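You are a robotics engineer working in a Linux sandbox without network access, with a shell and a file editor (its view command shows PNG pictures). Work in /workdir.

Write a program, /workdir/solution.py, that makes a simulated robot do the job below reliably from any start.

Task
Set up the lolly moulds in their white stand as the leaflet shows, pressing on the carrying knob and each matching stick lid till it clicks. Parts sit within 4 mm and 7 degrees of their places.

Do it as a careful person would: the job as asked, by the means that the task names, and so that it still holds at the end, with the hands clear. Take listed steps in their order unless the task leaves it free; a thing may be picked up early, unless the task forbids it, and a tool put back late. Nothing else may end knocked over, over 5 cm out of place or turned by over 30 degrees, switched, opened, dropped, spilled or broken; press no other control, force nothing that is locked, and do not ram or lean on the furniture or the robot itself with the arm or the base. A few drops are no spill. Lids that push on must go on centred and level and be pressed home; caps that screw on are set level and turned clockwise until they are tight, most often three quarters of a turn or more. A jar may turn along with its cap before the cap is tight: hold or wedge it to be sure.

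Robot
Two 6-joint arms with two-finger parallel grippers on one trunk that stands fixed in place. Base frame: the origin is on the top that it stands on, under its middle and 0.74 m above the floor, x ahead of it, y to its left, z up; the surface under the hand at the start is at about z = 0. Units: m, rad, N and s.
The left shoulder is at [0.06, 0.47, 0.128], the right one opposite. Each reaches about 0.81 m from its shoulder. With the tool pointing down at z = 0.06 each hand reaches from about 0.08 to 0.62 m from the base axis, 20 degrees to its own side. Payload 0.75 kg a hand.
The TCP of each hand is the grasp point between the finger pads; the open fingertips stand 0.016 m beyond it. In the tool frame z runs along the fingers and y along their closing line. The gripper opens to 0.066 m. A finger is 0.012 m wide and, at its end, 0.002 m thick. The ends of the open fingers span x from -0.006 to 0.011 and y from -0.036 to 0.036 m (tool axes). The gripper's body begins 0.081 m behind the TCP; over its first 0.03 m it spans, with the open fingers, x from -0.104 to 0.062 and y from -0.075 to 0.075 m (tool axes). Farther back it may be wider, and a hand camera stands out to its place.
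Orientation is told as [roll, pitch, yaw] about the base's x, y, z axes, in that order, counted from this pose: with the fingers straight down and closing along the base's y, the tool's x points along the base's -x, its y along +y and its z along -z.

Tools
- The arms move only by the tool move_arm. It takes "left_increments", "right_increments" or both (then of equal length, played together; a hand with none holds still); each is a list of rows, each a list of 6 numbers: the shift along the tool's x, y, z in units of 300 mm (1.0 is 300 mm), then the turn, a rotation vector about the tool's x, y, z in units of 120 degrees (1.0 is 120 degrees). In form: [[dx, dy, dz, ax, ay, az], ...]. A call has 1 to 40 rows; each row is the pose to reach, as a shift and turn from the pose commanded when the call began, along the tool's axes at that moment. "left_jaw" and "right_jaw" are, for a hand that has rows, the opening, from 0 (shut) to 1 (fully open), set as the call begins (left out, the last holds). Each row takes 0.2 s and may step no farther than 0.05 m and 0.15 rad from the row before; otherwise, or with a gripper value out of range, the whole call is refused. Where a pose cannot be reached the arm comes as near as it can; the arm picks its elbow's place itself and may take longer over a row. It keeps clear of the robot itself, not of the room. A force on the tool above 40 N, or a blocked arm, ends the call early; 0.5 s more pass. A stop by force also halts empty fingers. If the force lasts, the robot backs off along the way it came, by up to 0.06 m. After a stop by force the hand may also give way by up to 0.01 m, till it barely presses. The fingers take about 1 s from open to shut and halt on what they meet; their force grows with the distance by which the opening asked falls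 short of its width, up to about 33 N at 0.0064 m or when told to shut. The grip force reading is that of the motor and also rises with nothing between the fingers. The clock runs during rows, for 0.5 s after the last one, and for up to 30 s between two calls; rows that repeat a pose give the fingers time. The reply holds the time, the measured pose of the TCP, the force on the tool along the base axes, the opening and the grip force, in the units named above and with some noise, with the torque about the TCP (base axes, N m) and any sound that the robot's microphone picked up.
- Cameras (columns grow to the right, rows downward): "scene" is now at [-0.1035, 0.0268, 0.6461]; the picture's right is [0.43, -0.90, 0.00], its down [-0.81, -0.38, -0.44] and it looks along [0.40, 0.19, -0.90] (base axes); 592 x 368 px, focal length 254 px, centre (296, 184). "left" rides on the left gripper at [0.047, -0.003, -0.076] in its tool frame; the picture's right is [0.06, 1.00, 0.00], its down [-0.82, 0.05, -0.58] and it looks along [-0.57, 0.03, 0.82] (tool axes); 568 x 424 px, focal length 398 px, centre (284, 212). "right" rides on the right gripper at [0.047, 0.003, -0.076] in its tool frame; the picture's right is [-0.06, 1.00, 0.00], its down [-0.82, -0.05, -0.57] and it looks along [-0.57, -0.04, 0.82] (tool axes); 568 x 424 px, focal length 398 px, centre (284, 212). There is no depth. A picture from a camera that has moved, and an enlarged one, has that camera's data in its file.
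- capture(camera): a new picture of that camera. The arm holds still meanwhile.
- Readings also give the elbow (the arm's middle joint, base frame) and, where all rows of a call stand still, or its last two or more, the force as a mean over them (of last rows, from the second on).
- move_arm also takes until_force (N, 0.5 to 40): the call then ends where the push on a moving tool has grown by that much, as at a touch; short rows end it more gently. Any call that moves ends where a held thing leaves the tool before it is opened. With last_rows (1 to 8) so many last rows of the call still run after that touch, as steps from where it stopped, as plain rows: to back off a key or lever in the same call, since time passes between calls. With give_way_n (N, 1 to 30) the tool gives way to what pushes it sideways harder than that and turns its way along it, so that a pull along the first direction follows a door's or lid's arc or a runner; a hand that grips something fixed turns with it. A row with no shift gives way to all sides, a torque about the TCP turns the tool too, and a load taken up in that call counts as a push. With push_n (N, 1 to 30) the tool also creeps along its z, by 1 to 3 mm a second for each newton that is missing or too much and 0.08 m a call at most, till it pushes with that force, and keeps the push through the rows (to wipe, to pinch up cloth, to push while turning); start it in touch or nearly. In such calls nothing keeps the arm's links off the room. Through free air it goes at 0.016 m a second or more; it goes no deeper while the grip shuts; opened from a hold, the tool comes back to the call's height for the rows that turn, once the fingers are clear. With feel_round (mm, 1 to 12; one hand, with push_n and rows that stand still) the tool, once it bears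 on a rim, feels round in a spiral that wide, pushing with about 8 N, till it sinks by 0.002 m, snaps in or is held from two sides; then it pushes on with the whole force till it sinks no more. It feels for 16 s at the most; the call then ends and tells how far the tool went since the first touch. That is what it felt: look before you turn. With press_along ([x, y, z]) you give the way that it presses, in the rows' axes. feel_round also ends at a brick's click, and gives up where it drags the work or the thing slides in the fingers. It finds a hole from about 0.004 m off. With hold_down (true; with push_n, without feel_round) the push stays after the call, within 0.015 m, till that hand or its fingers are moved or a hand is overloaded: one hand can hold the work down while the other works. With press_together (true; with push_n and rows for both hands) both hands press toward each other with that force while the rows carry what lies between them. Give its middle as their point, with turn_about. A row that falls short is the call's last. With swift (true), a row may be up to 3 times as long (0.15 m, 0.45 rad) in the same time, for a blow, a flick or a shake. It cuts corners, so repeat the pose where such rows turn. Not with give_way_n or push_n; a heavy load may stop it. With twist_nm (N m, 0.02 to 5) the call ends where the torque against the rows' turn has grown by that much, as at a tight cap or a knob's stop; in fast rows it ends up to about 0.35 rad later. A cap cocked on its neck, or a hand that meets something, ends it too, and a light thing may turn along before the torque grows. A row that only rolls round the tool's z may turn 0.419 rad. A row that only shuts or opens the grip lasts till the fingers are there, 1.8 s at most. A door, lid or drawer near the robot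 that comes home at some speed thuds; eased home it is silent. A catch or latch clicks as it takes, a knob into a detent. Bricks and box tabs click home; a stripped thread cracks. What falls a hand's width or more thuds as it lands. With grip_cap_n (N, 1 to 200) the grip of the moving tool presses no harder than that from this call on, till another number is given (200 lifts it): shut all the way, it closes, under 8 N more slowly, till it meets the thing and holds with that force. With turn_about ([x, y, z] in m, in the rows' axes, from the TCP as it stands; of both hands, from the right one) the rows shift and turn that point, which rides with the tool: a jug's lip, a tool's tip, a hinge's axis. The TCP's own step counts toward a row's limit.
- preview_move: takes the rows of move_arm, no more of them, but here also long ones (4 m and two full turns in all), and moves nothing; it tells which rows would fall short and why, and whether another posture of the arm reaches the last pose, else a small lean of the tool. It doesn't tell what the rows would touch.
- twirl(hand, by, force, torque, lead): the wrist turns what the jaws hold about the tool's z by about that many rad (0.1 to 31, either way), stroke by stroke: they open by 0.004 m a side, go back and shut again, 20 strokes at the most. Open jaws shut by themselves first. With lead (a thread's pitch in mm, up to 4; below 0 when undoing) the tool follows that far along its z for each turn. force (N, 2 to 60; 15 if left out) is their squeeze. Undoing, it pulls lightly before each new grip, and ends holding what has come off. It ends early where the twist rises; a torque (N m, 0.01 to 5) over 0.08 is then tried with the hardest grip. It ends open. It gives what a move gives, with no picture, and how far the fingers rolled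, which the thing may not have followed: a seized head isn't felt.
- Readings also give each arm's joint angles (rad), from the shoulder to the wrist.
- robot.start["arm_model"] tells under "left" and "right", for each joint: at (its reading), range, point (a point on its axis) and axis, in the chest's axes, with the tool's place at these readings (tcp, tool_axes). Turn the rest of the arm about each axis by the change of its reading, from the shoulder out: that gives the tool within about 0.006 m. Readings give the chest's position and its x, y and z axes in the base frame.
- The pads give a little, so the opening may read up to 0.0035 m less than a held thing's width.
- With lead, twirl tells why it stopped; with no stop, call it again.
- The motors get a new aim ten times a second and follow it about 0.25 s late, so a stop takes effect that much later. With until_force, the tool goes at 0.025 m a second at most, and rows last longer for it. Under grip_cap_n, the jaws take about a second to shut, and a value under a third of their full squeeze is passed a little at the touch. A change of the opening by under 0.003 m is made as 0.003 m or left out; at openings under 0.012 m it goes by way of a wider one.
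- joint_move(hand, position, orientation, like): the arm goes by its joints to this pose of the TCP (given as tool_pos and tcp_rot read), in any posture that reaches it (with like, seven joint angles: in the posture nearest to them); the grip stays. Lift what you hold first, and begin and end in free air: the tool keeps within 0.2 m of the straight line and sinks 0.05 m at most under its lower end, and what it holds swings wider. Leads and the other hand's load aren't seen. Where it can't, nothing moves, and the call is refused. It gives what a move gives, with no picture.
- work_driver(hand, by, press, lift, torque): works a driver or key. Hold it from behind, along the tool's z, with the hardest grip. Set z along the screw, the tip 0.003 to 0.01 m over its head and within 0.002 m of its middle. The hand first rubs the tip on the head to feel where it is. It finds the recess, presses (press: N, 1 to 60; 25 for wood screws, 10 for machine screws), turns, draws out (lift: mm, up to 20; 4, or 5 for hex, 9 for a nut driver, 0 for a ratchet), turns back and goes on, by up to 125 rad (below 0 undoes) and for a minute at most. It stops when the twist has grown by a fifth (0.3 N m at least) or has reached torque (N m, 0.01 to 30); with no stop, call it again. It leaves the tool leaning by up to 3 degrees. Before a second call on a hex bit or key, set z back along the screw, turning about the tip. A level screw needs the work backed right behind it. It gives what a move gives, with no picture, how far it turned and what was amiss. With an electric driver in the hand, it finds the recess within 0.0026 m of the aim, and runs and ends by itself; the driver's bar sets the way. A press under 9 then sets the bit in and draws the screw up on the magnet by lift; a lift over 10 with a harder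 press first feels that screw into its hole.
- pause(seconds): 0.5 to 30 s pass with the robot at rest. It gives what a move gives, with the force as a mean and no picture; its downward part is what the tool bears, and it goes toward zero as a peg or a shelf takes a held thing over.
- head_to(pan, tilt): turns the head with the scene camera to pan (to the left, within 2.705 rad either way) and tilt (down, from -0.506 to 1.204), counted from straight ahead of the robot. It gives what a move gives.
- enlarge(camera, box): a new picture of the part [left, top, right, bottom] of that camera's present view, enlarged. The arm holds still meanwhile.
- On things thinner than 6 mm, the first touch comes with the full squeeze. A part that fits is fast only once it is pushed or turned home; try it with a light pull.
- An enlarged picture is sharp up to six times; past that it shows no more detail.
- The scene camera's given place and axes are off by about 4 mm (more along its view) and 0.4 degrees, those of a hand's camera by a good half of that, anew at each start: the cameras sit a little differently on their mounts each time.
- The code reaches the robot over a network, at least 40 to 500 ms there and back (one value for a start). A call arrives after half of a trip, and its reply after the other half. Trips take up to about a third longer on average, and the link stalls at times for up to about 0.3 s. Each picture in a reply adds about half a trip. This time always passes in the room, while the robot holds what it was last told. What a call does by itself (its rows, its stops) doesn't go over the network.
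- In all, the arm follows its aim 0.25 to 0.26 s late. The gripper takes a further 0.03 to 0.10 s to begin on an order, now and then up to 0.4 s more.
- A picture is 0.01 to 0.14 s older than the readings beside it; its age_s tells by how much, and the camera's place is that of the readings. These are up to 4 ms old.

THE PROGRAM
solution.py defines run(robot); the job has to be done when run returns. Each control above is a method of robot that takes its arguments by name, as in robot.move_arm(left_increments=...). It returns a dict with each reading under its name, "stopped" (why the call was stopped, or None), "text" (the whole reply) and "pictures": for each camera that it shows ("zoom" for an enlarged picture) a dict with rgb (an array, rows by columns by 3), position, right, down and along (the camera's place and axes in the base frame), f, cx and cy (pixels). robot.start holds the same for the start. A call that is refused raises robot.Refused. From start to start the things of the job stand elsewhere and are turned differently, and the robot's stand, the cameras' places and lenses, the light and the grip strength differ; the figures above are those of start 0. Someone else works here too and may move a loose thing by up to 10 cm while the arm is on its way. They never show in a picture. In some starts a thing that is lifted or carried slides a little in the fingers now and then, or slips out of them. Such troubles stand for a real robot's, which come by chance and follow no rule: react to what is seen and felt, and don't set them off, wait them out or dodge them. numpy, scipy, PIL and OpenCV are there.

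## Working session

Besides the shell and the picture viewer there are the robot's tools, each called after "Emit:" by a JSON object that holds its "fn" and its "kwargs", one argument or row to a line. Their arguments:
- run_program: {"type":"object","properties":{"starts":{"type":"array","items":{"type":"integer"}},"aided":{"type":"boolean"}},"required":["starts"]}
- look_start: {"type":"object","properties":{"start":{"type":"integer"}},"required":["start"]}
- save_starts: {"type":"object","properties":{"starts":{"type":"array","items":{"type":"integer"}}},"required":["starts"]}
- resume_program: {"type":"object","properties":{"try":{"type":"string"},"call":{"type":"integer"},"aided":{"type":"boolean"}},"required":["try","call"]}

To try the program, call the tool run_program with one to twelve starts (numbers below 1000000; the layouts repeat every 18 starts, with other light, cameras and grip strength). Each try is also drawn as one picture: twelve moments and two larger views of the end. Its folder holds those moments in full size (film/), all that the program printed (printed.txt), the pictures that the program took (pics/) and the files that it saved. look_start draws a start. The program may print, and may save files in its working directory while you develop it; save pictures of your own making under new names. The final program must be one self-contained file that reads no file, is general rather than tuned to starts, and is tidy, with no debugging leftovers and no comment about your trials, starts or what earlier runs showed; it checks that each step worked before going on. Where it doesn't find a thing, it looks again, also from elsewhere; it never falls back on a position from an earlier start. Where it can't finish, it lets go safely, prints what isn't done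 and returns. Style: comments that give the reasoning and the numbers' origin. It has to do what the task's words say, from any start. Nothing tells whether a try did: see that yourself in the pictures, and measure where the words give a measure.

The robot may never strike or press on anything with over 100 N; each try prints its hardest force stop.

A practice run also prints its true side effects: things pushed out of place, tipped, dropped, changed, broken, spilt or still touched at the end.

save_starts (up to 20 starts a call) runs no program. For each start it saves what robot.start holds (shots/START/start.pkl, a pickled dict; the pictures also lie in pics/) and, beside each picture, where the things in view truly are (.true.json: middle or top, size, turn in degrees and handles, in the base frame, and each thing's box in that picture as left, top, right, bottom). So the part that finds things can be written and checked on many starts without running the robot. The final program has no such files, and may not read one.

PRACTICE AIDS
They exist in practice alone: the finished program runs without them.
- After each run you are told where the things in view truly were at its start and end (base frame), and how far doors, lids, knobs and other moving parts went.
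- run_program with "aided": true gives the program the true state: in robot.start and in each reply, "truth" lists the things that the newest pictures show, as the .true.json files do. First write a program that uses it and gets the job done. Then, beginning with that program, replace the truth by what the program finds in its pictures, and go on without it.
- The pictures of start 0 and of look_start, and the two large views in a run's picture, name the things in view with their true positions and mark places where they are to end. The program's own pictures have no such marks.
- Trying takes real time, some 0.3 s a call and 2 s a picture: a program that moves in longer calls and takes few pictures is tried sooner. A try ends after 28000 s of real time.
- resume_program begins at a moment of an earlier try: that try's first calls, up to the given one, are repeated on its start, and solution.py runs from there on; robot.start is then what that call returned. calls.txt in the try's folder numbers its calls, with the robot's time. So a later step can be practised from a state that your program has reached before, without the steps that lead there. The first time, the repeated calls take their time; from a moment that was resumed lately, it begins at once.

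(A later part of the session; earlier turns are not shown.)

```bash
cd /workdir; cat src/p6_space.py src/p8_arm.py
```

```text
# --------------------------------------------------------------------------------------
# Free space: the known things by their shapes, all else by a relief carved from pictures
# --------------------------------------------------------------------------------------

def find_leaflets(view, covers):
    """The poses of the folded leaflets. A leaflet is where paper hides the mat, so its outline
    is tried all over the back of the top, in a small copy of the picture, and then fitted."""
    scale = 0.25
    grid = (np.dstack(np.meshgrid(*[np.arange(n) for n in (view.size * scale).astype(int)])) + 0.5) / scale
    floor = view.on_level(grid, 0.0)
    counts = (floor[..., 0] < 0.68) & (floor[..., 1] < 0.65) & (covered(view, covers, scale=scale, size=grid.shape[1::-1]) == 0)
    vote = (sample(view.colour("white"), grid) - 2 * sample(view.colour("mat"), grid)) * counts
    corners = np.vstack(LEAFLET.corners)

    def outline(x, y, yaw):
        uv = view.project(corners @ about_z(yaw).T + (x, y, 0)) * scale - 0.5
        hull = cv2.convexHull((uv * 16).astype(np.int32))
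        return cv2.fillConvexPoly(np.zeros(vote.shape, np.uint8), hull, 1, shift=4)

    def score(place):
        return cv2.sumElems(cv2.bitwise_and(vote, vote, mask=outline(*place)))[0]

    found = []
    for _ in range(2):
        best = max(itertools.product(np.arange(0.45, 0.76, 0.03), np.arange(-0.9, 0.6, 0.04),
                                     np.arange(-40, 41, 20) * DEG), key=score)
        for step in (0.03, 0.02, 0.01, 0.01, 0.005, 0.003):
            best = max(best + box(*[(-step, 0, step)] * 3) * (1, 1, 5), key=score)
        if score(best) * (view.depth(np.r_[best[:2], 0]) / view.f / scale) ** 2 < 0.1 ** 2:
            break
        vote *= 1 - grown(outline(*best), 2)
        T = shift(*best[:2], 0) @ turn(Z, best[2])
        prior = np.linalg.inv(variance((5 * MM, 5 * MM, 0.1 * MM), (0.1 * DEG, 0.1 * DEG, 2 * DEG)))
        found.append(fit(view, LEAFLET, T, "white", prior, covers).T)
    return found


def find_walls(view):
    """How far the mat runs ahead and to the left: walls stand along those two edges."""
    rows, columns = np.nonzero(cv2.erode(view.colour("mat"), np.ones((3, 3), np.uint8)) > 0.5)
    x, y, _ = view.on_level(np.c_[columns, rows] + 0.5, 0.0).T
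    edges = []
    for along in (x[y > 0.25], y[x > 0.2]):
        counts, limits = np.histogram(along, np.arange(0.4, 0.9, 0.005))
        edges.append(limits[1:][counts > 0.2 * counts.max()].max())
    return edges


class Relief:
    """Heights of all that the filter doesn't follow: leaflets, the other set, the arms' feet. A
    spot counts as built over up to the lowest point above it through which the mat was seen."""

    CELL, CORNER, CELLS = 4 * MM, np.array([-0.44, -0.76]), (296, 380)
    TALLEST = 0.27  # the leaflets are the tallest things on the top
    RADII = np.array([0, 4, 8, 12, 20, 28, 40, 52]) * MM

    def __init__(self):
        self.carved = np.full(self.CELLS, self.TALLEST, np.float32)
        self.leaflets, self.walls, self.heights = [], None, None

    def cell_of(self, points):
        return ((points[..., :2] - self.CORNER) / self.CELL).astype(int).clip(0, np.array(self.CELLS) - 1)

    def carve(self, view, things):
        open_ = (view.colour("mat") > 0.5).astype(np.uint8)
        for thing in things:
            own = (view.colour(thing.colour) > 0.5).astype(np.uint8)
            open_ |= grown(covered(view, [thing]), 4) & grown(own, 6)
        open_ = 1 - grown(1 - open_, 2)  # stray pixels must not bore holes
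        camera = np.array([[view.f, 0, view.centre[0] - 0.5], [0, view.f, view.centre[1] - 0.5], [0, 0, 1]])
        for z in np.arange(0, min(self.TALLEST, view.eye[2] - 0.03), 0.006):
            origin = np.r_[self.CORNER + self.CELL / 2, z] - view.eye
            warp = camera @ view.T[:3, :3].T @ np.c_[self.CELL * Y, self.CELL * X, origin]
            seen = cv2.warpPerspective(open_, warp, self.CELLS[::-1], flags=cv2.WARP_INVERSE_MAP)
            self.carved[(seen > 0) & (self.carved > z)] = z
        for thing in things:
            footprint = np.zeros(self.CELLS, np.uint8)
            for corners in thing.shape.corners if thing.carrier is None else ():
                cells = self.cell_of(carry(thing.pose(), corners))[:, ::-1].astype(np.int32)
                cv2.fillConvexPoly(footprint, cv2.convexHull(cells), 1)
            self.carved[grown(footprint, 1) > 0] = 0
        self.heights = None

    def build(self):
        """The heights, widened by each of the RADII."""
        height = cv2.morphologyEx(self.carved, cv2.MORPH_OPEN, np.ones((3, 3), np.uint8))
        x, y = (self.CORNER[k] + (np.indices(self.CELLS)[k] + 0.5) * self.CELL for k in (0, 1))
        for T in self.leaflets:  # the mat shows under them, so carving can't tell their height
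            u, v, _ = carry(inv(T), np.dstack([x, y, 0 * x])).transpose(2, 0, 1)
            under = (np.abs(u) < LEAFLET.half[0] + 0.015) & (np.abs(v) < LEAFLET.half[1] + 4 * MM)
            height[under] = np.interp(u + 3 * MM, *(LEAFLET_SECTION.T * MM))[under]
        for shoulder in SHOULDER.values():  # an arm hides the mat round its own foot
            away = np.hypot(x - shoulder[0], y - shoulder[1])
            height = np.where(away < 0.06, 0.16, np.where(away < 0.2, np.minimum(height, 0.025), height))
        height[np.hypot(x + 0.05, y) < 0.03] = 2  # the head's pole
        height[(x > self.walls[0]) | (y > self.walls[1]) | (y < -0.74)] = 2
        height[height <= 0] = -1
        discs = [cv2.getStructuringElement(cv2.MORPH_ELLIPSE, (2 * round(r / self.CELL) + 1,) * 2)
                 for r in self.RADII]
        self.heights = np.dstack([cv2.dilate(height, disc) + r / 2 for disc, r in zip(discs, self.RADII)])

    def clearance(self, points):
        if self.heights is None:
            self.build()
        i, j = self.cell_of(points).T
        clear = (points[:, 2:] > self.heights[i, j]).all(0).sum()
        return self.RADII[clear - 1] + self.CELL / 2 if clear else -self.CELL


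ROOMY = 20 * MM        # more clearance than this is of no further worth
LINK_RADIUS, CORNER_RADIUS = 35 * MM, 48 * MM


def clearance(world, points, ignore=(), radius=0.0):
    """How far balls round the points keep from everything that isn't ignored."""
    least = min(world.relief.clearance(points), ROOMY + radius)
    low, high = points.min(0) - least, points.max(0) + least
    for thing in world.known():
        if thing not in ignore:
            T = thing.pose()
            middle = carry(T, thing.shape.middle)
            if np.linalg.norm(middle - middle.clip(low, high)) < thing.shape.radius:
                least = thing.shape.clearance(T, points, least)
    return least - radius


def arm_clearance(world, side, q, gap, ignore=()):
    tool, (shoulder, _, elbow, wrist, _, _), _ = chain(side, q)
    points = carry(tool, hand_points(round(gap, 3)))
    # The upper arm is shaped like an L, and its corner is what comes near the wall.
    corner = shoulder + about_z(q[0]) @ about_y(q[1]) @ (UPPER_ARM * Z)
    # Fingertips have to go close to the top, whose height is well known: that gap counts threefold.
    return min(clearance(world, points, ignore), 3 * points[:, 2].min(),
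               clearance(world, np.linspace(elbow, wrist, 10), ignore, LINK_RADIUS),
               world.relief.walls[1] - corner[1] - CORNER_RADIUS)


def reach(side, T):
    """The angles for a tool pose, if they leave room for the joints' offsets and for corrections.
    A straight elbow or wrist, or a wrist over the waist's axis, would make the joints whirl."""
    q = solve_arm(side, T)
    if q is None or q[2] < 0.55 or q[4] < 0.2 or (q < LOWEST + 0.12).any() or (q > HIGHEST - 0.12).any():
        return None
    return q if np.linalg.norm((back(T, WRIST_TO_TCP)[:3, 3] - SHOULDER[side])[:2]) > 0.09 else None


def back(T, distance):
    """The tool pose T, drawn back along the fingers."""
    return T @ shift(0, 0, -distance)


def straight(side, A, B, step=0.02):
    """The angles along a straight way from tool pose A (left out) to B, or None."""
    move = between(A, B)
    count = int(max(np.linalg.norm(move[:3]) / step, np.linalg.norm(move[3:]) / (4 * step))) + 1
    way = [reach(side, nudged(A, move * k / count)) for k in range(count + 1)]
    if any(q is None for q in way) or np.abs(np.diff(way, axis=0)).max() > 1.0:
        return None
    return way[1:]


def drawn_in(q):
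    """The arm held high and close, clear of all on the top, facing the way that it does in q."""
    return np.array([q[0], -0.15, 1.25, 0, np.pi - 1.1, q[5]])


def raised(side, q, height=0.07):
    """The tool straight above its place in q or, if that is out of reach, swung up by the shoulder."""
    T = chain(side, q)[0]
    above = reach(side, shift(0, 0, height) @ T)
    if above is not None and np.abs(above - q).max() < 1:
        return above
    swung = q[1] - height / np.linalg.norm((T[:3, 3] - SHOULDER[side])[:2])
    return np.r_[q[0], max(swung, min(q[1], -0.2)), q[2:]]  # no farther back, or the wrist nears the waist's axis


def route(world, side, start, goal, gap):
    """Joint waypoints from start to goal: the shortest of a few ways that keeps the arm and
    what it holds clear, or else the one that keeps clearest."""
    held = [thing for thing in world.known() if thing.carrier is world.tools[side]]
    load = np.vstack([carry(thing.T, thing.kind.skin) for thing in held] + [np.zeros((1, 3))])
    other = world.tools[OTHER[side]].pose()

    def free(q):
        T = chain(side, q)[0]
        return min(arm_clearance(world, side, q, gap, held), clearance(world, carry(T, load), held),
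                   hand_shape(FULL_GAP).clearance(other, carry(T, np.vstack([load, hand_points(FULL_GAP)])), ROOMY))

    def leg(a, b):
        count = int(max(apart(chain(side, a)[0], chain(side, b)[0])[0] / 0.025, np.abs(b - a).max() / 0.12)) + 1
        return min(free(a + (b - a) * k / count) for k in range(1, count + 1))

    wanted = min(ROOMY, free(start), free(goal)) - 1 * MM
    (up_a, top_a, in_a), (up_b, top_b, in_b) = ((raised(side, q), raised(side, q, 0.15), drawn_in(q))
                                                for q in (start, goal))
    best = None
    for vias in ([], [up_b], [up_a], [up_a, up_b], [top_a, top_b], [in_b, up_b], [up_a, in_a], [in_a, in_b],
                 [up_a, in_a, in_b, up_b], [top_a, in_a, in_b, top_b]):
        way = [start] + vias + [goal]
        room = min(leg(a, b) for a, b in zip(way, way[1:]))
        if best is None or room > best[0]:
            best = room, way[1:]
        if room >= wanted:
            break
    return best[1]


def vantages(world, side, point, distance, yaw):
    """Angles from which the hand's camera sees the point above its fingers, the best first:
    nearly from above, and turned by about this yaw."""
    outward = np.arctan2(*(point - SHOULDER[side])[1::-1])
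    camera, found = world.cameras[side].T, []
    ray = camera[:3, :3] @ unit(np.array([0, -0.2, 1]))
    for turned, tilt in itertools.product(np.arange(-150, 151, 30) * DEG, np.array([-20, 0, 20, 40]) * DEG):
        R = about_z(outward) @ about_y(-tilt) @ about_z(turned) @ TOOL_DOWN
        q = reach(side, pose(R, point - R @ (camera[:3, 3] + distance * ray)))
        slant = angle_between(R @ ray, -Z)
        if q is not None and slant < 55 * DEG:
            found.append((slant + abs(turned - yaw), q))
    for _, q in sorted(found, key=lambda pair: pair[0]):
        if arm_clearance(world, side, q, FULL_GAP) > 0.015:
            yield q


# --------------------------------------------------------------------------------------
# Moving a soft arm. Goals are true joint angles; commands allow for offsets, sag and friction
# --------------------------------------------------------------------------------------

ROW_SHIFT, ROW_TURN, MOST_ROWS = 0.3, 120 * DEG, 40  # the units and the limit of move_arm
FAST, SLOW = 0.04, 0.008                             # m a row; a row takes 0.2 s

# A joint rests SAG per metre of the hand's leverage below its command, and trails a moving
# command by DRAG, plus DRAG_LOADED per metre of leverage (rad). These and the joints'
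# STIFFNESS (N m a rad) are fitted to the arms' readings.
SAG = np.array([0, 38, 33, 88, 71, 0]) * 1e-3
DRAG = np.array([4.7, 0, 7.6, 1.6, 1.5, 3.9]) * 1e-3
DRAG_LOADED = np.array([0, 24, 0, 0, 0, 0]) * 1e-3
STIFFNESS = np.array([68, 195, 170, 39, 39, 20])


def leverage(side, q):
    tool, points, axes = chain(side, q)
    return -np.cross(axes, carry(tool, (0, 0, -0.11)) - points)[:, 2]


def trail(side, q, heading):
    """Reading less command, for joints that last moved in the directions 'heading'."""
    arm = leverage(side, q)
    return SAG * arm - heading * (DRAG + DRAG_LOADED * np.abs(arm))


def row(aim, T):
    step = inv(aim) @ T
    return [float(value) for value in np.r_[step[:3, 3] / ROW_SHIFT, rotvec(step) / ROW_TURN]]


class Setback(Exception):
    """A step didn't work as meant; the job looks again and tries anew."""


class Arm:
    """aim: the pose last commanded, which rows count from. heading: the way each joint last
    moved. escape: where to draw back to if the present step goes wrong."""

    def __init__(self, robot, world, side, arms):
        self.robot, self.world, self.side, self.arms = robot, world, side, arms
        self.tool, self.heading = world.tools[side], np.zeros(6)
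        self.grip, self.escape, self.clicked = None, None, False
        self.note(robot.start)
        self.aim = chain(side, self.command_for(self.q))[0]

    def note(self, reply):
        self.tool.read = solve_arm(self.side, read_pose(reply, self.side))
        self.force, self.gap = np.array(reply[self.side + "_force"]), reply[self.side + "_finger_gap"]
        self.world.set_gap(self.side, self.gap)

    @property
    def q(self):
        return self.tool.read + self.tool.offset

    def pose(self):
        return self.tool.pose()

    def part(self):
        return next((thing for thing in self.world.known() if thing.carrier is self.tool), None)

    def grips(self):
        """Is the part between the pads? They give a little, and it may sit askew."""
        return -5 * MM < self.gap - self.grip.width < 5 * MM

    def send(self, poses, jaw=None, **options):
        """One call of move_arm, through commanded poses."""
        options[self.side + "_increments"] = [row(self.aim, T) for T in poses]
        if jaw is not None:
            options[self.side + "_jaw"] = float(np.clip(jaw / FULL_GAP, 0, 1))
        try:
            reply = self.robot.move_arm(**options)
        except self.robot.Refused as refusal:
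            raise Setback(f"a move of the {self.side} arm was refused: {refusal}") from refusal
        for arm in self.arms.values():
            arm.note(reply)
        self.clicked |= any(word in str(reply.get("heard")) for word in ("snap", "click"))
        self.aim = poses[-1]
        why = reply["stopped"] or next((key for key in reply if "out of reach" in key), None)
        if why:  # the robot's command then stays where the arm has got to
            self.aim, self.heading = read_pose(reply, self.side), np.zeros(6)
            raise Setback(f"a move of the {self.side} arm ended early ({why})")

    def steer(self, commands, pace, rests=1, **options):
        """Sends rows that lead through commanded joint angles, and rows to come to rest in."""
        commands = [solve_arm(self.side, self.aim)] + commands
        fine = [chain(self.side, a + (b - a) * k / count)[0] for a, b in zip(commands, commands[1:])
                for count in [int(np.abs(b - a).max() / 0.01) + 1] for k in range(1, count + 1)]
        poses = [self.aim]
        for T, after in zip(fine, fine[1:]):
            distance, angle = apart(poses[-1], after)
            if distance > pace or angle > 3.3 * pace:
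                poses.append(T)
        poses = poses[1:] + [fine[-1]] * (1 + rests)
        for first in range(0, len(poses), MOST_ROWS):
            self.send(poses[first:first + MOST_ROWS], **options)

    def nudge(self, step):
        """Changes the joints' commands by a step; those left at zero stay stuck where they are."""
        self.heading = np.where(step != 0, np.sign(step), self.heading)
        self.steer([solve_arm(self.side, self.aim) + step], SLOW / 2, rests=0)

    def command_for(self, q):
        read = q - self.tool.offset
        return read - trail(self.side, read, self.heading)

    def follow(self, goals, pace=FAST, free=True, **options):
        """Moves through true joint angles. free: nothing will be touched, so what the arm
        ends short of its goal can be put down to its joints."""
        begin, commands = self.q, []
        for here, goal in zip([begin] + goals, goals):
            # Friction is taken up before a leg, so that all joints set off together.
            self.heading = np.where(np.abs(goal - here) > 0.0015, np.sign(goal - here), self.heading)
            commands += [self.command_for(here), self.command_for(goal)]
        self.steer(commands, pace, **options)
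        if free:
            missed = np.where(np.abs(self.q - begin) > 0.002, 0.7, 0.5) * (self.q - goals[-1])
            self.aim = chain(self.side, commands[-1] + missed)[0]
        if np.abs(self.q - begin).max() > 0.3:
            self.world.drift(self.side)

    def travel(self, goal, gap=None):
        """Goes to true joint angles through free air."""
        if goal is None:
            raise Setback(f"the {self.side} arm can't reach")
        self.escape = None
        self.follow(route(self.world, self.side, self.q, goal, max(gap or 0, self.gap)), jaw=gap)
        if apart(self.pose(), chain(self.side, goal)[0])[0] > 0.03:
            raise Setback(f"the {self.side} arm hasn't arrived")

    def slide(self, *poses, pace=2 * SLOW, **options):
        """Moves the tool in straight lines through true poses."""
        goals, here = [], self.pose()
        for T in poses:
            move = between(here, T)
            count = int(max(np.linalg.norm(move[:3]) / 0.02, np.linalg.norm(move[3:]) / 0.08)) + 1
            goals += [solve_arm(self.side, nudged(here, move * k / count)) for k in range(1, count + 1)]
            here = T
        if any(q is None for q in goals) or np.abs(np.diff([self.q] + goals, axis=0)).max() > 1.5:
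            raise Setback(f"the {self.side} arm can't reach")
        self.follow(goals, pace, **options)

    def motions(self, point):
        """How each joint shifts and turns a point of the tool (tool axes)."""
        return lever(self.pose()[:3, :3] @ point) @ jacobian(self.side, self.q)

    def settle(self, T, point=(0, 0, 0), axis=None, within=1.0 * MM):
        """Brings a point (tool axes) onto the line along 'axis' through its place at pose T. The
        last of the error is left to the wrist. It sticks and slips by about 1 mm at the
        fingers, so each nudge is a fresh draw, and the demand eases as they go on."""
        axis = T[:3, 2] if axis is None else axis
        across = np.eye(3) - np.outer(axis, axis)
        for attempt in range(9):
            miss, twist = carry(T, point) - carry(self.pose(), point), between(self.pose(), T)[3:]
            if attempt > 1 and np.linalg.norm(miss) > 8 * MM:  # twice what friction explains
                raise Setback(f"something is in the way of the {self.side} hand")
            if attempt < 4 and (np.linalg.norm(miss) > 3.5 * MM or np.linalg.norm(twist) > 1.5 * DEG):
                self.slide(T, pace=SLOW)
            elif np.linalg.norm(across @ miss) > within * (1 + attempt / 8):
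                J = self.motions(point)[:, 3:]
                # A degree of tilt counts as much as half a millimetre.
                step = np.linalg.lstsq(np.vstack([across @ J[:3], 0.03 * J[3:]]),
                                       np.r_[across @ miss, 0.03 * twist], rcond=None)[0]
                self.nudge(np.r_[0, 0, 0, 0.8 * step.clip(-0.03, 0.03)])
            else:
                break

    def wrist_step(self, point, move):
        """The step of the wrist's joints that shifts a point of the tool sideways without turning it."""
        J = self.motions(point)[:, 3:]
        return np.r_[0, 0, 0, np.linalg.solve(J[[0, 1, 5]], np.r_[move[:2], 0]).clip(-0.04, 0.04)]

    def sink(self, point, rim, depth, push):
        """Lowers a point of the tool to a depth under a rim by the shoulder alone, so that no other
        joint slips. False if it lands on the rim: it then pushes with more than 'push' (N; friction
        alone reads up to 4), or falls behind its command by the 0.4 mm a newton that the arm gives."""
        level, lag = rim - depth, push * 0.4 * MM
        rate, height, behind = self.motions(point)[2, 1], carry(self.pose(), point)[2], None
        slack = 2 * np.abs(trail(self.side, self.q, 1) - trail(self.side, self.q, 0))[1] * (self.heading[1] < 0)
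        while height > level:
            if behind is not None and (behind > lag + max(0, height - rim) or self.force[2] > push):
                return False
            step = np.clip(0.7 * (height - level), lag / 2, 4 * MM)
            self.nudge((slack - step / rate) * np.eye(6)[1])
            before, height, slack = height, carry(self.pose(), point)[2], 0.0
            # What the first step falls short by may just be friction that wasn't taken up yet.
            short = step - (before - height)
            behind = min(short, 0) / 2 if behind is None or short < 0.4 * step else behind + short
        return True

    def jaws(self, gap, **options):
        self.send([self.aim] * 2, jaw=gap, **options)

    def press(self, T, point):
        """Pushes straight down at a point of the tool, harder and harder till it clicks, and
        keeps the tool turned as in T. A command that merely lay lower would bend the wrist, so
        each joint gets the lead that its share of the force needs. The robot stops at 40 N."""
        self.heading[:], righting = 0, np.zeros(3)
        for force in range(10, 47, 4):
            if self.clicked or np.linalg.norm(self.force) > 33:
                break
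            J, twist = self.motions(point), between(self.pose(), T)[3:]
            righting += 0.4 * twist
            self.steer([self.command_for(self.q) - J[2] * force / STIFFNESS
                        + np.linalg.solve(J, np.r_[0, 0, 0, righting + twist / 2])], SLOW, rests=2)

    def relax(self):
        """Takes all load off the tool, leaving it where it is."""
        self.heading[:] = 0
        self.steer([self.command_for(self.q)], SLOW)
```

```bash
cd /workdir; cat src/p1_geom.py src/p2_shapes.py src/p4_kin.py; cat dev/ed.py dev/build.sh dev/jb.py tmp/t10.py
```

```text
import collections
import contextlib
import functools
import heapq
import itertools

import cv2
import numpy as np
from scipy.spatial import ConvexHull
from scipy.spatial.transform import Rotation

MM = 0.001
DEG = np.pi / 180
X, Y, Z = np.eye(3)


# --------------------------------------------------------------------------------------
# Poses: 4 x 4 matrices that take a thing's own axes into the base frame
# --------------------------------------------------------------------------------------

def pose(rotation=np.eye(3), place=(0, 0, 0)):
    T = np.eye(4)
    T[:3, :3], T[:3, 3] = rotation, place
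    return T


def shift(x, y, z):
    return pose(place=(x, y, z))


def turn(axis, angle=1.0):
    return pose(cv2.Rodrigues(np.asarray(axis, float) * angle)[0])


def inv(T):
    return pose(T[:3, :3].T, -T[:3, :3].T @ T[:3, 3])


def carry(T, points):
    return np.asarray(points) @ T[:3, :3].T + T[:3, 3]


def unit(v):
    return v / np.maximum(np.linalg.norm(v, axis=-1, keepdims=True), 1e-12)


def rotvec(R):
    return Rotation.from_matrix(R[:3, :3]).as_rotvec()


def nudged(T, step):
    """T shifted by step[:3] and turned about its own origin by step[3:] (base axes)."""
    return pose(turn(step[3:])[:3, :3] @ T[:3, :3], T[:3, 3] + step[:3])


def between(A, B):
    """The step that nudges A into B."""
    return np.r_[B[:3, 3] - A[:3, 3], rotvec(B[:3, :3] @ A[:3, :3].T)]


def apart(A, B):
    """Distance and angle between two poses."""
    step = between(A, B)
    return np.linalg.norm(step[:3]), np.linalg.norm(step[3:])


def angle_between(a, b):
    return np.arccos(np.clip(np.dot(unit(a), unit(b)), -1, 1))


def yaw_of(T):
    return np.arctan2(T[1, 0], T[0, 0])


# --------------------------------------------------------------------------------------
# Shapes: unions of convex solids, with points along their edges for the edge fitter
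# --------------------------------------------------------------------------------------

def along_segment(a, b, spacing):
    count = max(1, int(round(np.linalg.norm(b - a) / spacing)))
    return a + np.outer((np.arange(count) + 0.5) / count, b - a)


class Shape:
    """solids: point clouds, each standing for its convex hull. rims: (outline, depth) of
    level rims, anticlockwise about +z, that show as lines inside the silhouette. A depth is
    the thickness of the plate round a hole: where its wall shows, the lower edge is the sharp one."""

    def __init__(self, solids, rims=(), spacing=2 * MM):
        self.corners = [np.asarray(points, float) for points in solids]
        self.spacing = spacing
        self.planes, edges = [], []
        for points in self.corners:
            hull = ConvexHull(points)
            self.planes.append(np.unique(hull.equations.round(7), axis=0))
            for i, j in ((i, j) for i, row in enumerate(hull.neighbors) for j in row if i < j):
                n1, n2 = hull.equations[i, :3], hull.equations[j, :3]
                if n1 @ n2 < 0.99995:
                    a, b = points[np.intersect1d(hull.simplices[i], hull.simplices[j])]
                    if np.linalg.norm(b - a) > 0.3 * spacing:
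                        edges += [(p, unit(b - a), n1, n2) for p in along_segment(a, b, spacing)]
        self.edges = np.array(edges).reshape(-1, 4, 3)
        lines = [(p, unit(b - a), np.cross(Z, unit(b - a)), depth * Z)
                 for rim, depth in rims for a, b in zip(rim, np.roll(rim, -1, 0))
                 if np.linalg.norm(b - a) > 0.3 * spacing for p in along_segment(a, b, spacing)]
        self.lines = np.array(lines).reshape(-1, 4, 3)
        everything = np.vstack(self.corners)
        self.middle = (everything.min(0) + everything.max(0)) / 2
        self.half = (everything.max(0) - everything.min(0)) / 2
        self.radius = np.linalg.norm(everything - self.middle, axis=1).max()

    def blocks(self, eye, points, reach=1.0, grow=0.0):
        """Which of the rays from the eye to the points (times reach) pass through the shape?"""
        hit = np.zeros(len(points), bool)
        rays = points - eye
        for planes in self.planes:
            start = planes[:, :3] @ eye + planes[:, 3] - grow
            slope = rays @ planes[:, :3].T
            cut = -start / np.where(np.abs(slope) < 1e-12, 1e-12, slope)
            enter = np.where(slope < 0, cut, 0).max(1)
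            leave = np.where(slope >= 0, cut, reach).min(1)
            hit |= enter < np.minimum(leave, reach)
        return hit

    def distance(self, points):
        """Distance of points from the shape (a lower bound near corners; negative inside)."""
        return np.min([(points @ p[:, :3].T + p[:, 3]).max(-1) for p in self.planes], axis=0)

    def clearance(self, T, points, limit):
        """The least distance of points (base frame) from the shape at T, up to a limit."""
        points = (points - T[:3, 3]) @ T[:3, :3]
        points = points[(np.abs(points - self.middle) < self.half + limit).all(1)]
        return min(self.distance(points).min(), limit) if len(points) else limit

    def outline(self, eye):
        """Points, tangents and outward directions of what an eye sees of the shape's edges,
        and which of them lie on the silhouette."""
        point, tangent, n1, n2 = self.edges.transpose(1, 0, 2)
        view = eye - point
        keep = ((n1 * view).sum(1) > 0) != ((n2 * view).sum(1) > 0)
        point, tangent, view = point[keep], tangent[keep], view[keep]
        out = unit(np.cross(tangent, view))
        out *= np.sign((out * (n1 + n2)[keep]).sum(1))[:, None]
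        # A point is on the silhouette if a ray just beside it misses the whole shape.
        keep = ~self.blocks(eye, point + 0.7 * MM * out, reach=10.0)
        point, tangent, out = point[keep], tangent[keep], out[keep]
        on_silhouette = np.ones(len(point), bool)
        if len(self.lines):
            p, t, wall, depth = self.lines.transpose(1, 0, 2)
            o = unit(np.cross(t, eye - p))
            keep = ((unit(eye - p)[:, 2] > 0.15) & ~self.blocks(eye, p + 0.3 * MM * Z)
                    & self.blocks(eye, p + 0.7 * MM * o, reach=10.0)
                    & self.blocks(eye, p - 0.7 * MM * o, reach=10.0))
            p = p - depth * (((eye - p) * wall).sum(1) > 0)[:, None]
            point, tangent = np.vstack([point, p[keep]]), np.vstack([tangent, t[keep]])
            out = np.vstack([out, o[keep]])
            on_silhouette = np.r_[on_silhouette, np.zeros(keep.sum(), bool)]
        return point, tangent, out, on_silhouette


def oblong(width, length, radius, z, facets=3, middle=(0, 0)):
    """A rectangle with rounded corners at height z, anticlockwise."""
    points = []
    for quarter, (sx, sy) in enumerate(((1, 1), (-1, 1), (-1, -1), (1, -1))):
        for k in range(facets + 1 if radius else 1):
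            a = (quarter + k / facets) * np.pi / 2
            points.append((middle[0] + sx * (width / 2 - radius) + radius * np.cos(a),
                           middle[1] + sy * (length / 2 - radius) + radius * np.sin(a), z))
    return np.array(points)


def ring(radius, z, facets=24):
    a = np.arange(facets) * 2 * np.pi / facets
    return np.c_[radius * np.cos(a), radius * np.sin(a), np.full(facets, z)]


def box(xs, ys, zs):
    return np.array(list(itertools.product(xs, ys, zs)), float)


def blade(thickness, profile):
    """A flat piece, thin along x; profile lists (half width, z)."""
    return np.array([(sx * thickness / 2, sy * w, z) for w, z in profile
                     for sx in (-1, 1) for sy in (-1, 1)])


# --------------------------------------------------------------------------------------
# The parts of the set, in mm, measured by fitting these models to enlarged pictures
# --------------------------------------------------------------------------------------

def slab(width, length, radius, z0, z1):
    return np.vstack([oblong(width, length, radius, z0), oblong(width, length, radius, z1)])


def in_mm(solids, rims=(), spacing=1.5):
    return Shape([s * MM for s in solids], [(r * MM, d * MM) for r, d in rims], spacing * MM)


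# The stand: origin under its middle, x along the rows. Its floor's edge is too dark to
# show, so the model has only the floor's upper face.
FLOOR_Z, DECK_Z, STUD_Z = 6 * MM, 50 * MM, 63 * MM
SLOTS = [(50 * column, 43 * row) for row in (1, -1) for column in (-1, 0, 1)]
STAND = in_mm([slab(168, 156, 11, 44.5, 50), slab(168, 156, 11, 5.3, 6.2),
               np.vstack([ring(6, 50, 16), ring(6, 62, 16), ring(5, 63, 16)]),
               box((-79, -75), (-70, 70), (6, 45)), box((75, 79), (-70, 70), (6, 45))],
              [(oblong(24.7, 48.5, 0, 50, middle=slot), 5.5) for slot in SLOTS]
              + [(oblong(168, 156, 11, 50), 0)], spacing=2.5)

# A mould: origin in the middle of its bottom, thin along x. Its top all but fills a slot.
MOULD_H = 85 * MM
MOULD = in_mm([np.vstack([oblong(24, 48, 5, 85), oblong(20.5, 45.3, 6, 0)])],
              [(oblong(24, 48, 5, 85), 0), (oblong(20, 44, 4, 85), 0)])

# A lid: origin in the middle of its plate's underside, z towards the handle, thin along x.
# The solids are plate, plug, stick and handle.
LID = in_mm([slab(30, 54, 8, 0, 3.5), slab(16.3, 40, 3, -7, 0),
             blade(3.3, [(5.3, 0), (5.3, -52.5), (2, -58.2)]),
             blade(11.4, [(8, 3.5), (10.8, 35.8), (8.9, 42.7), (4.3, 45.6), (0, 45.8)])])

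# The knob: origin in the middle of its foot, which has the hole for the stud.
KNOB_PROFILE = [(13.3, 0), (13.3, 4.8), (10, 15), (8, 78.8), (14, 86), (14, 98), (9.2, 103)]
KNOB = in_mm([np.vstack([ring(*a), ring(*b)]) for a, b in zip(KNOB_PROFILE, KNOB_PROFILE[1:])])

# The wooden drying holder: top, floor and end walls. Lids stand in it or poke into its open sides.
HOLDER = in_mm([slab(72, 276, 4, 62, 70), slab(72, 276, 4, 0, 8),
                box((-33, 33), (-138, -130), (8, 62)), box((-33, 33), (130, 138), (8, 62))],
               [(oblong(72, 276, 4, 70), 0)], spacing=4)

# A leaflet: an A3 sheet that leans back on a steeper prop. Its section, x away from the reader:
LEAFLET_SECTION = np.array([(-96.5, 0), (38.5, 265), (96.5, 0)])
LEAFLET = in_mm([np.vstack([box((x - 0.5, x + 0.5), (-210, 210), [z]) for x, z in LEAFLET_SECTION[k:k + 2]])
                 for k in (0, 1)], spacing=8)


def skin(corners, spacing):
    """Points all over the hull of the corners."""
    points = []
    for a, b, c in corners[ConvexHull(corners).simplices]:
        n = int(max(np.linalg.norm(b - a), np.linalg.norm(c - a)) / spacing * 1.5) + 1
        points += [a + (b - a) * i / n + (c - a) * j / n for i in range(n + 1) for j in range(n + 1 - i)]
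    points = np.vstack([corners, points])
    return points[np.unique(np.round(points / spacing), axis=0, return_index=True)[1]]


def lying(shape, tilted, foot=0.0):
    """The shape's pose when it is tilted so, with its middle over the origin."""
    x, y, _ = carry(tilted, shape.middle)
    return shift(-x, -y, foot - carry(tilted, np.vstack(shape.corners))[:, 2].min()) @ tilted


def resting(shape, tilted, period, foot=0.0):
    """One way to rest, at every 10 degrees of yaw up to the shape's symmetry."""
    return [turn(Z, yaw * DEG) @ lying(shape, tilted, foot) for yaw in range(0, period, 10)]


class Kind:
    """rests: the poses to look for; rare_rests: those after a fall. slack: how far (m, rad) a
    true rest may differ in height and tilt; things that lie may lean on a neighbour."""

    def __init__(self, name, shape, slack=None, rests=(), rare_rests=()):
        self.name, self.shape, self.slack = name, shape, slack
        self.rests, self.rare_rests = list(rests), list(rare_rests)
        self.skin = np.vstack([skin(corners, shape.radius / 14) for corners in shape.corners])
        self.rests_on_mat = [T for T in self.rests + self.rare_rests if carry(T, self.skin)[:, 2].min() < 3 * MM]


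LEVEL = np.eye(4)
stand_kind = Kind("stand", STAND, (0.1 * MM, 0.1 * DEG), resting(STAND, LEVEL, 180, foot=5.3 * MM))
holder_kind = Kind("holder", HOLDER, (0.3 * MM, 0.3 * DEG), resting(HOLDER, LEVEL, 180))
knob_kind = Kind("knob", KNOB, (1.0 * MM, 1.5 * DEG), resting(KNOB, turn(Y, 90 * DEG), 360),
                 [lying(KNOB, LEVEL)])
mould_kind = Kind("mould", MOULD, (0.3 * MM, 0.5 * DEG), resting(MOULD, LEVEL, 180),
                  resting(MOULD, turn(Y, 91 * DEG), 360) + resting(MOULD, turn(X, 91 * DEG), 360))
# A lid lies on its plate and handle with the stick in the air, or stands in the drying holder.
# After a fall it may rest on its stick instead of its handle, and on an end of its plate.
lid_kind = Kind("lid", LID, (2.0 * MM, 6 * DEG),
                resting(LID, turn(Y, 102 * DEG), 360) + resting(LID, LEVEL, 180, foot=12 * MM),
                sum((resting(LID, turn(axis, tilt * DEG), 360) for axis, tilt in ((X, 113), (X, 67), (Y, 77))), []))


# --------------------------------------------------------------------------------------
# The hand, in mm along the tool's axes, from the robot's data and from pictures of it
# --------------------------------------------------------------------------------------

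FULL_GAP, FINGERTIP = 66 * MM, 16 * MM
FINGERS = {s: in_mm([np.vstack([box((-2.1, 7.9), (0, 1.7 * s), [16.1]),
                                box((-24, 20), (6 * s, 28.5 * s), [-45])])], spacing=1.0)
           for s in (1, -1)}
JAWS = {s: [FINGERS[s].corners[0], box((-26, 24), (3 * s, 34 * s), (-81, -45)) * MM] for s in (1, -1)}
HAND_BODY = [corners * MM for corners in (
    box((-22, 22), (-75, 75), (-125, -81)),     # the rail of the jaws
    box((-35, 35), (-25, 25), (-235, -81)),     # motor and wrist
    box((-104, -25), (-23, 23), (-150, -85)),   # the bracket on the far side from the camera
    box((36, 62), (-12, 12), (-97, -72)))]      # the camera
FOREARM_SHAPE = in_mm([box((-30, 30), (-45, 45), (-30, 330))], spacing=50)
JAW_SKIN = {s: np.vstack([skin(JAWS[s][0], 4 * MM), skin(JAWS[s][1], 7 * MM)]) for s in (1, -1)}
BODY_SKIN = np.vstack([skin(corners, 9 * MM) for corners in HAND_BODY])


@functools.cache
def hand_points(gap):
    return np.vstack([JAW_SKIN[s] + s * gap / 2 * Y for s in (1, -1)] + [BODY_SKIN])


@functools.cache
def hand_shape(gap):
    return Shape([corners + s * gap / 2 * Y for s in (1, -1) for corners in JAWS[s]] + HAND_BODY, spacing=0.05)


# --------------------------------------------------------------------------------------
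# Arm kinematics. Lengths and ranges are those of robot.start["arm_model"]; the six angles
# are waist, shoulder, elbow, forearm roll, wrist pitch, tool roll, all right-handed.
# --------------------------------------------------------------------------------------

SHOULDER = {"left": np.array([0.06, 0.47, 0.128]), "right": np.array([0.06, -0.47, 0.128])}
OTHER = {"left": "right", "right": "left"}
UPPER_ARM, FOREARM, WRIST_TO_TCP = np.array([0.06, 0, 0.30]), 0.30, 0.20
LOWEST = np.array([-3.054, -1.815, 0.035, -3.054, -1.832, -3.054])
HIGHEST = np.array([3.054, 1.221, 3.106, 3.054, 2.199, 3.054])
TOOL_DOWN = np.diag([-1.0, 1.0, -1.0])


def about_y(a):
    c, s = np.cos(a), np.sin(a)
    return np.array([[c, 0, s], [0, 1, 0], [-s, 0, c]])


def about_z(a):
    c, s = np.cos(a), np.sin(a)
    return np.array([[c, -s, 0], [s, c, 0], [0, 0, 1]])


def chain(side, q):
    """The tool's pose, and a point and the direction of each joint's axis."""
    waist = about_z(q[0])
    elbow = SHOULDER[side] + waist @ about_y(q[1]) @ UPPER_ARM
    forearm = waist @ about_y(q[1] + q[2])
    wrist = elbow + FOREARM * forearm[:, 2]
    hand = forearm @ about_z(q[3]) @ about_y(q[4])
    tool = pose(hand @ about_z(q[5]), wrist + WRIST_TO_TCP * hand[:, 2])
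    return (tool, np.array([SHOULDER[side], SHOULDER[side], elbow, wrist, wrist, wrist]),
            np.array([Z, waist[:, 1], waist[:, 1], forearm[:, 2], hand[:, 1], hand[:, 2]]))


def jacobian(side, q):
    tool, points, axes = chain(side, q)
    return np.vstack([np.cross(axes, tool[:3, 3] - points).T, axes.T])


def solve_arm(side, T):
    """The angles for a tool pose, facing it with the elbow up and the wrist bent downwards
    (the one posture that this program uses), or None if it is too far or too near."""
    wrist = T[:3, 3] - WRIST_TO_TCP * T[:3, 2] - SHOULDER[side]
    upper, span = np.hypot(UPPER_ARM[0], UPPER_ARM[2]), np.sqrt(wrist @ wrist)
    cosine = (span ** 2 - upper ** 2 - FOREARM ** 2) / (2 * upper * FOREARM)
    if abs(cosine) > 1.02:  # a straight arm may read a millimetre or two longer than it is
        return None
    cosine = np.clip(cosine, -1, 1)
    bend, offset = np.arccos(cosine), np.arctan2(UPPER_ARM[0], UPPER_ARM[2])
    waist = np.arctan2(wrist[1], wrist[0])
    shoulder = (np.arctan2(np.hypot(wrist[0], wrist[1]), wrist[2]) - offset
                - np.arctan2(FOREARM * np.sin(bend), upper + FOREARM * cosine))
    R = (about_z(waist) @ about_y(shoulder + bend + offset)).T @ T[:3, :3]
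    return np.array([waist, shoulder, bend + offset, np.arctan2(R[1, 2], R[0, 2]),
                     np.arccos(np.clip(R[2, 2], -1, 1)), np.arctan2(R[2, 1], -R[2, 0])])


def read_pose(reply, side):
    turned = Rotation.from_euler("xyz", reply[side + "_tcp_rot"]).as_matrix()
    return pose(turned @ TOOL_DOWN, reply[side + "_tool_pos"])
def sub(p,a,b):
    s=open(p).read(); assert s.count(a)>=1,(p,a); open(p,'w').write(s.replace(a,b))
def cut(p,a,b,new):
    s=open(p).read(); i=s.index(a); j=s.index(b,i) if b else len(s); open(p,'w').write(s[:i]+new+s[j:])
P1,P2,P3,P4,P5,P6,P7,P8,P9=['/workdir/src/'+n for n in ('p1_geom.py','p2_shapes.py','p3_view.py','p4_kin.py','p5_world.py','p6_space.py','p7_plan.py','p8_arm.py','p9_job.py')]
H='/workdir/dev/hooks.py'
#!/bin/bash
cd /workdir; if [ "$1" = final ]; then cat src/p*.py > solution.py; else cat src/p*.py dev/hooks.py $@ > solution.py; fi; python3 -c "import ast;ast.parse(open('solution.py').read())"
import sys,os,pickle
def loadjob(path):
    """load a pickled job with the solution of its run (or the current one)"""
    import types
    src=open('/workdir/solution.py').read().replace("open('log.txt', 'w', buffering=1)","sys.stdout").replace('import pickle, time, traceback','import pickle, time, traceback, sys')
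    m=types.ModuleType('sol'); sys.modules['sol']=m; exec(compile(src,'solution.py','exec'),m.__dict__); m.DUMP=False
    class R: start=pickle.load(open('/workdir/shots/0/start.pkl','rb')); Refused=RuntimeError
    m._objs['robot']=R()
    return m,m._U(open(path,'rb')).load()
import sys,time; sys.path[:0]=['dev']
from jb import *
import numpy as np, cv2
m,job=loadjob('runs/028_start47/j0378.pkl'); w=job.world; np.set_printoptions(precision=3,suppress=True)
print(w.relief.walls)
for away in (0.24,0.256,0.274,0.29,0.3,0.32):
  o=[]
  for z in (0.08,0.15,0.2):
    q=m.solve_arm('left',m.pose(m.about_z(-1.57)@m.TOOL_DOWN,(0.06,0.47-away,z)))
    c=m.SHOULDER['left']+m.about_z(q[0])@m.about_y(q[1])@(m.UPPER_ARM*m.Z); o.append(round(1000*(w.relief.walls[1]-c[1]-m.CORNER_RADIUS)))
  print(away,o)
import glob
for f in sorted(glob.glob('runs/028_start45/j0*.pkl'))[3:11]:
    m,job=loadjob(f); w=job.world; np.set_printoptions(precision=3,suppress=True)
    seat=job.open_seats()[0]; print(f[-9:],seat,seat.pose()[:3,3],'stand',w.stand.pose()[:3,3],'carries',job.carries, [a.part() and str(a.part()) for a in job.arms.values()])
    if f[-9:] in('j0080.pkl','j0164.pkl') or all(a.part() is None for a in job.arms.values()) and len(job.open_seats())==11:
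      parts=[t for t in w.known() if seat.suits(t) and not t.seated()]
      if parts:
        E=m.endings_for(w,parts[0],seat); print(sorted({m.desc(s) for s in E.values() if s}))
        for part in parts: print([m.desc(s) for s in m.plan(w,part,E)])
        print([(round(g,1),mv[:2],bool(m.carrying(w,mv))) for g,mv in m.better_places(w,job.open_seats())[:25]])
```

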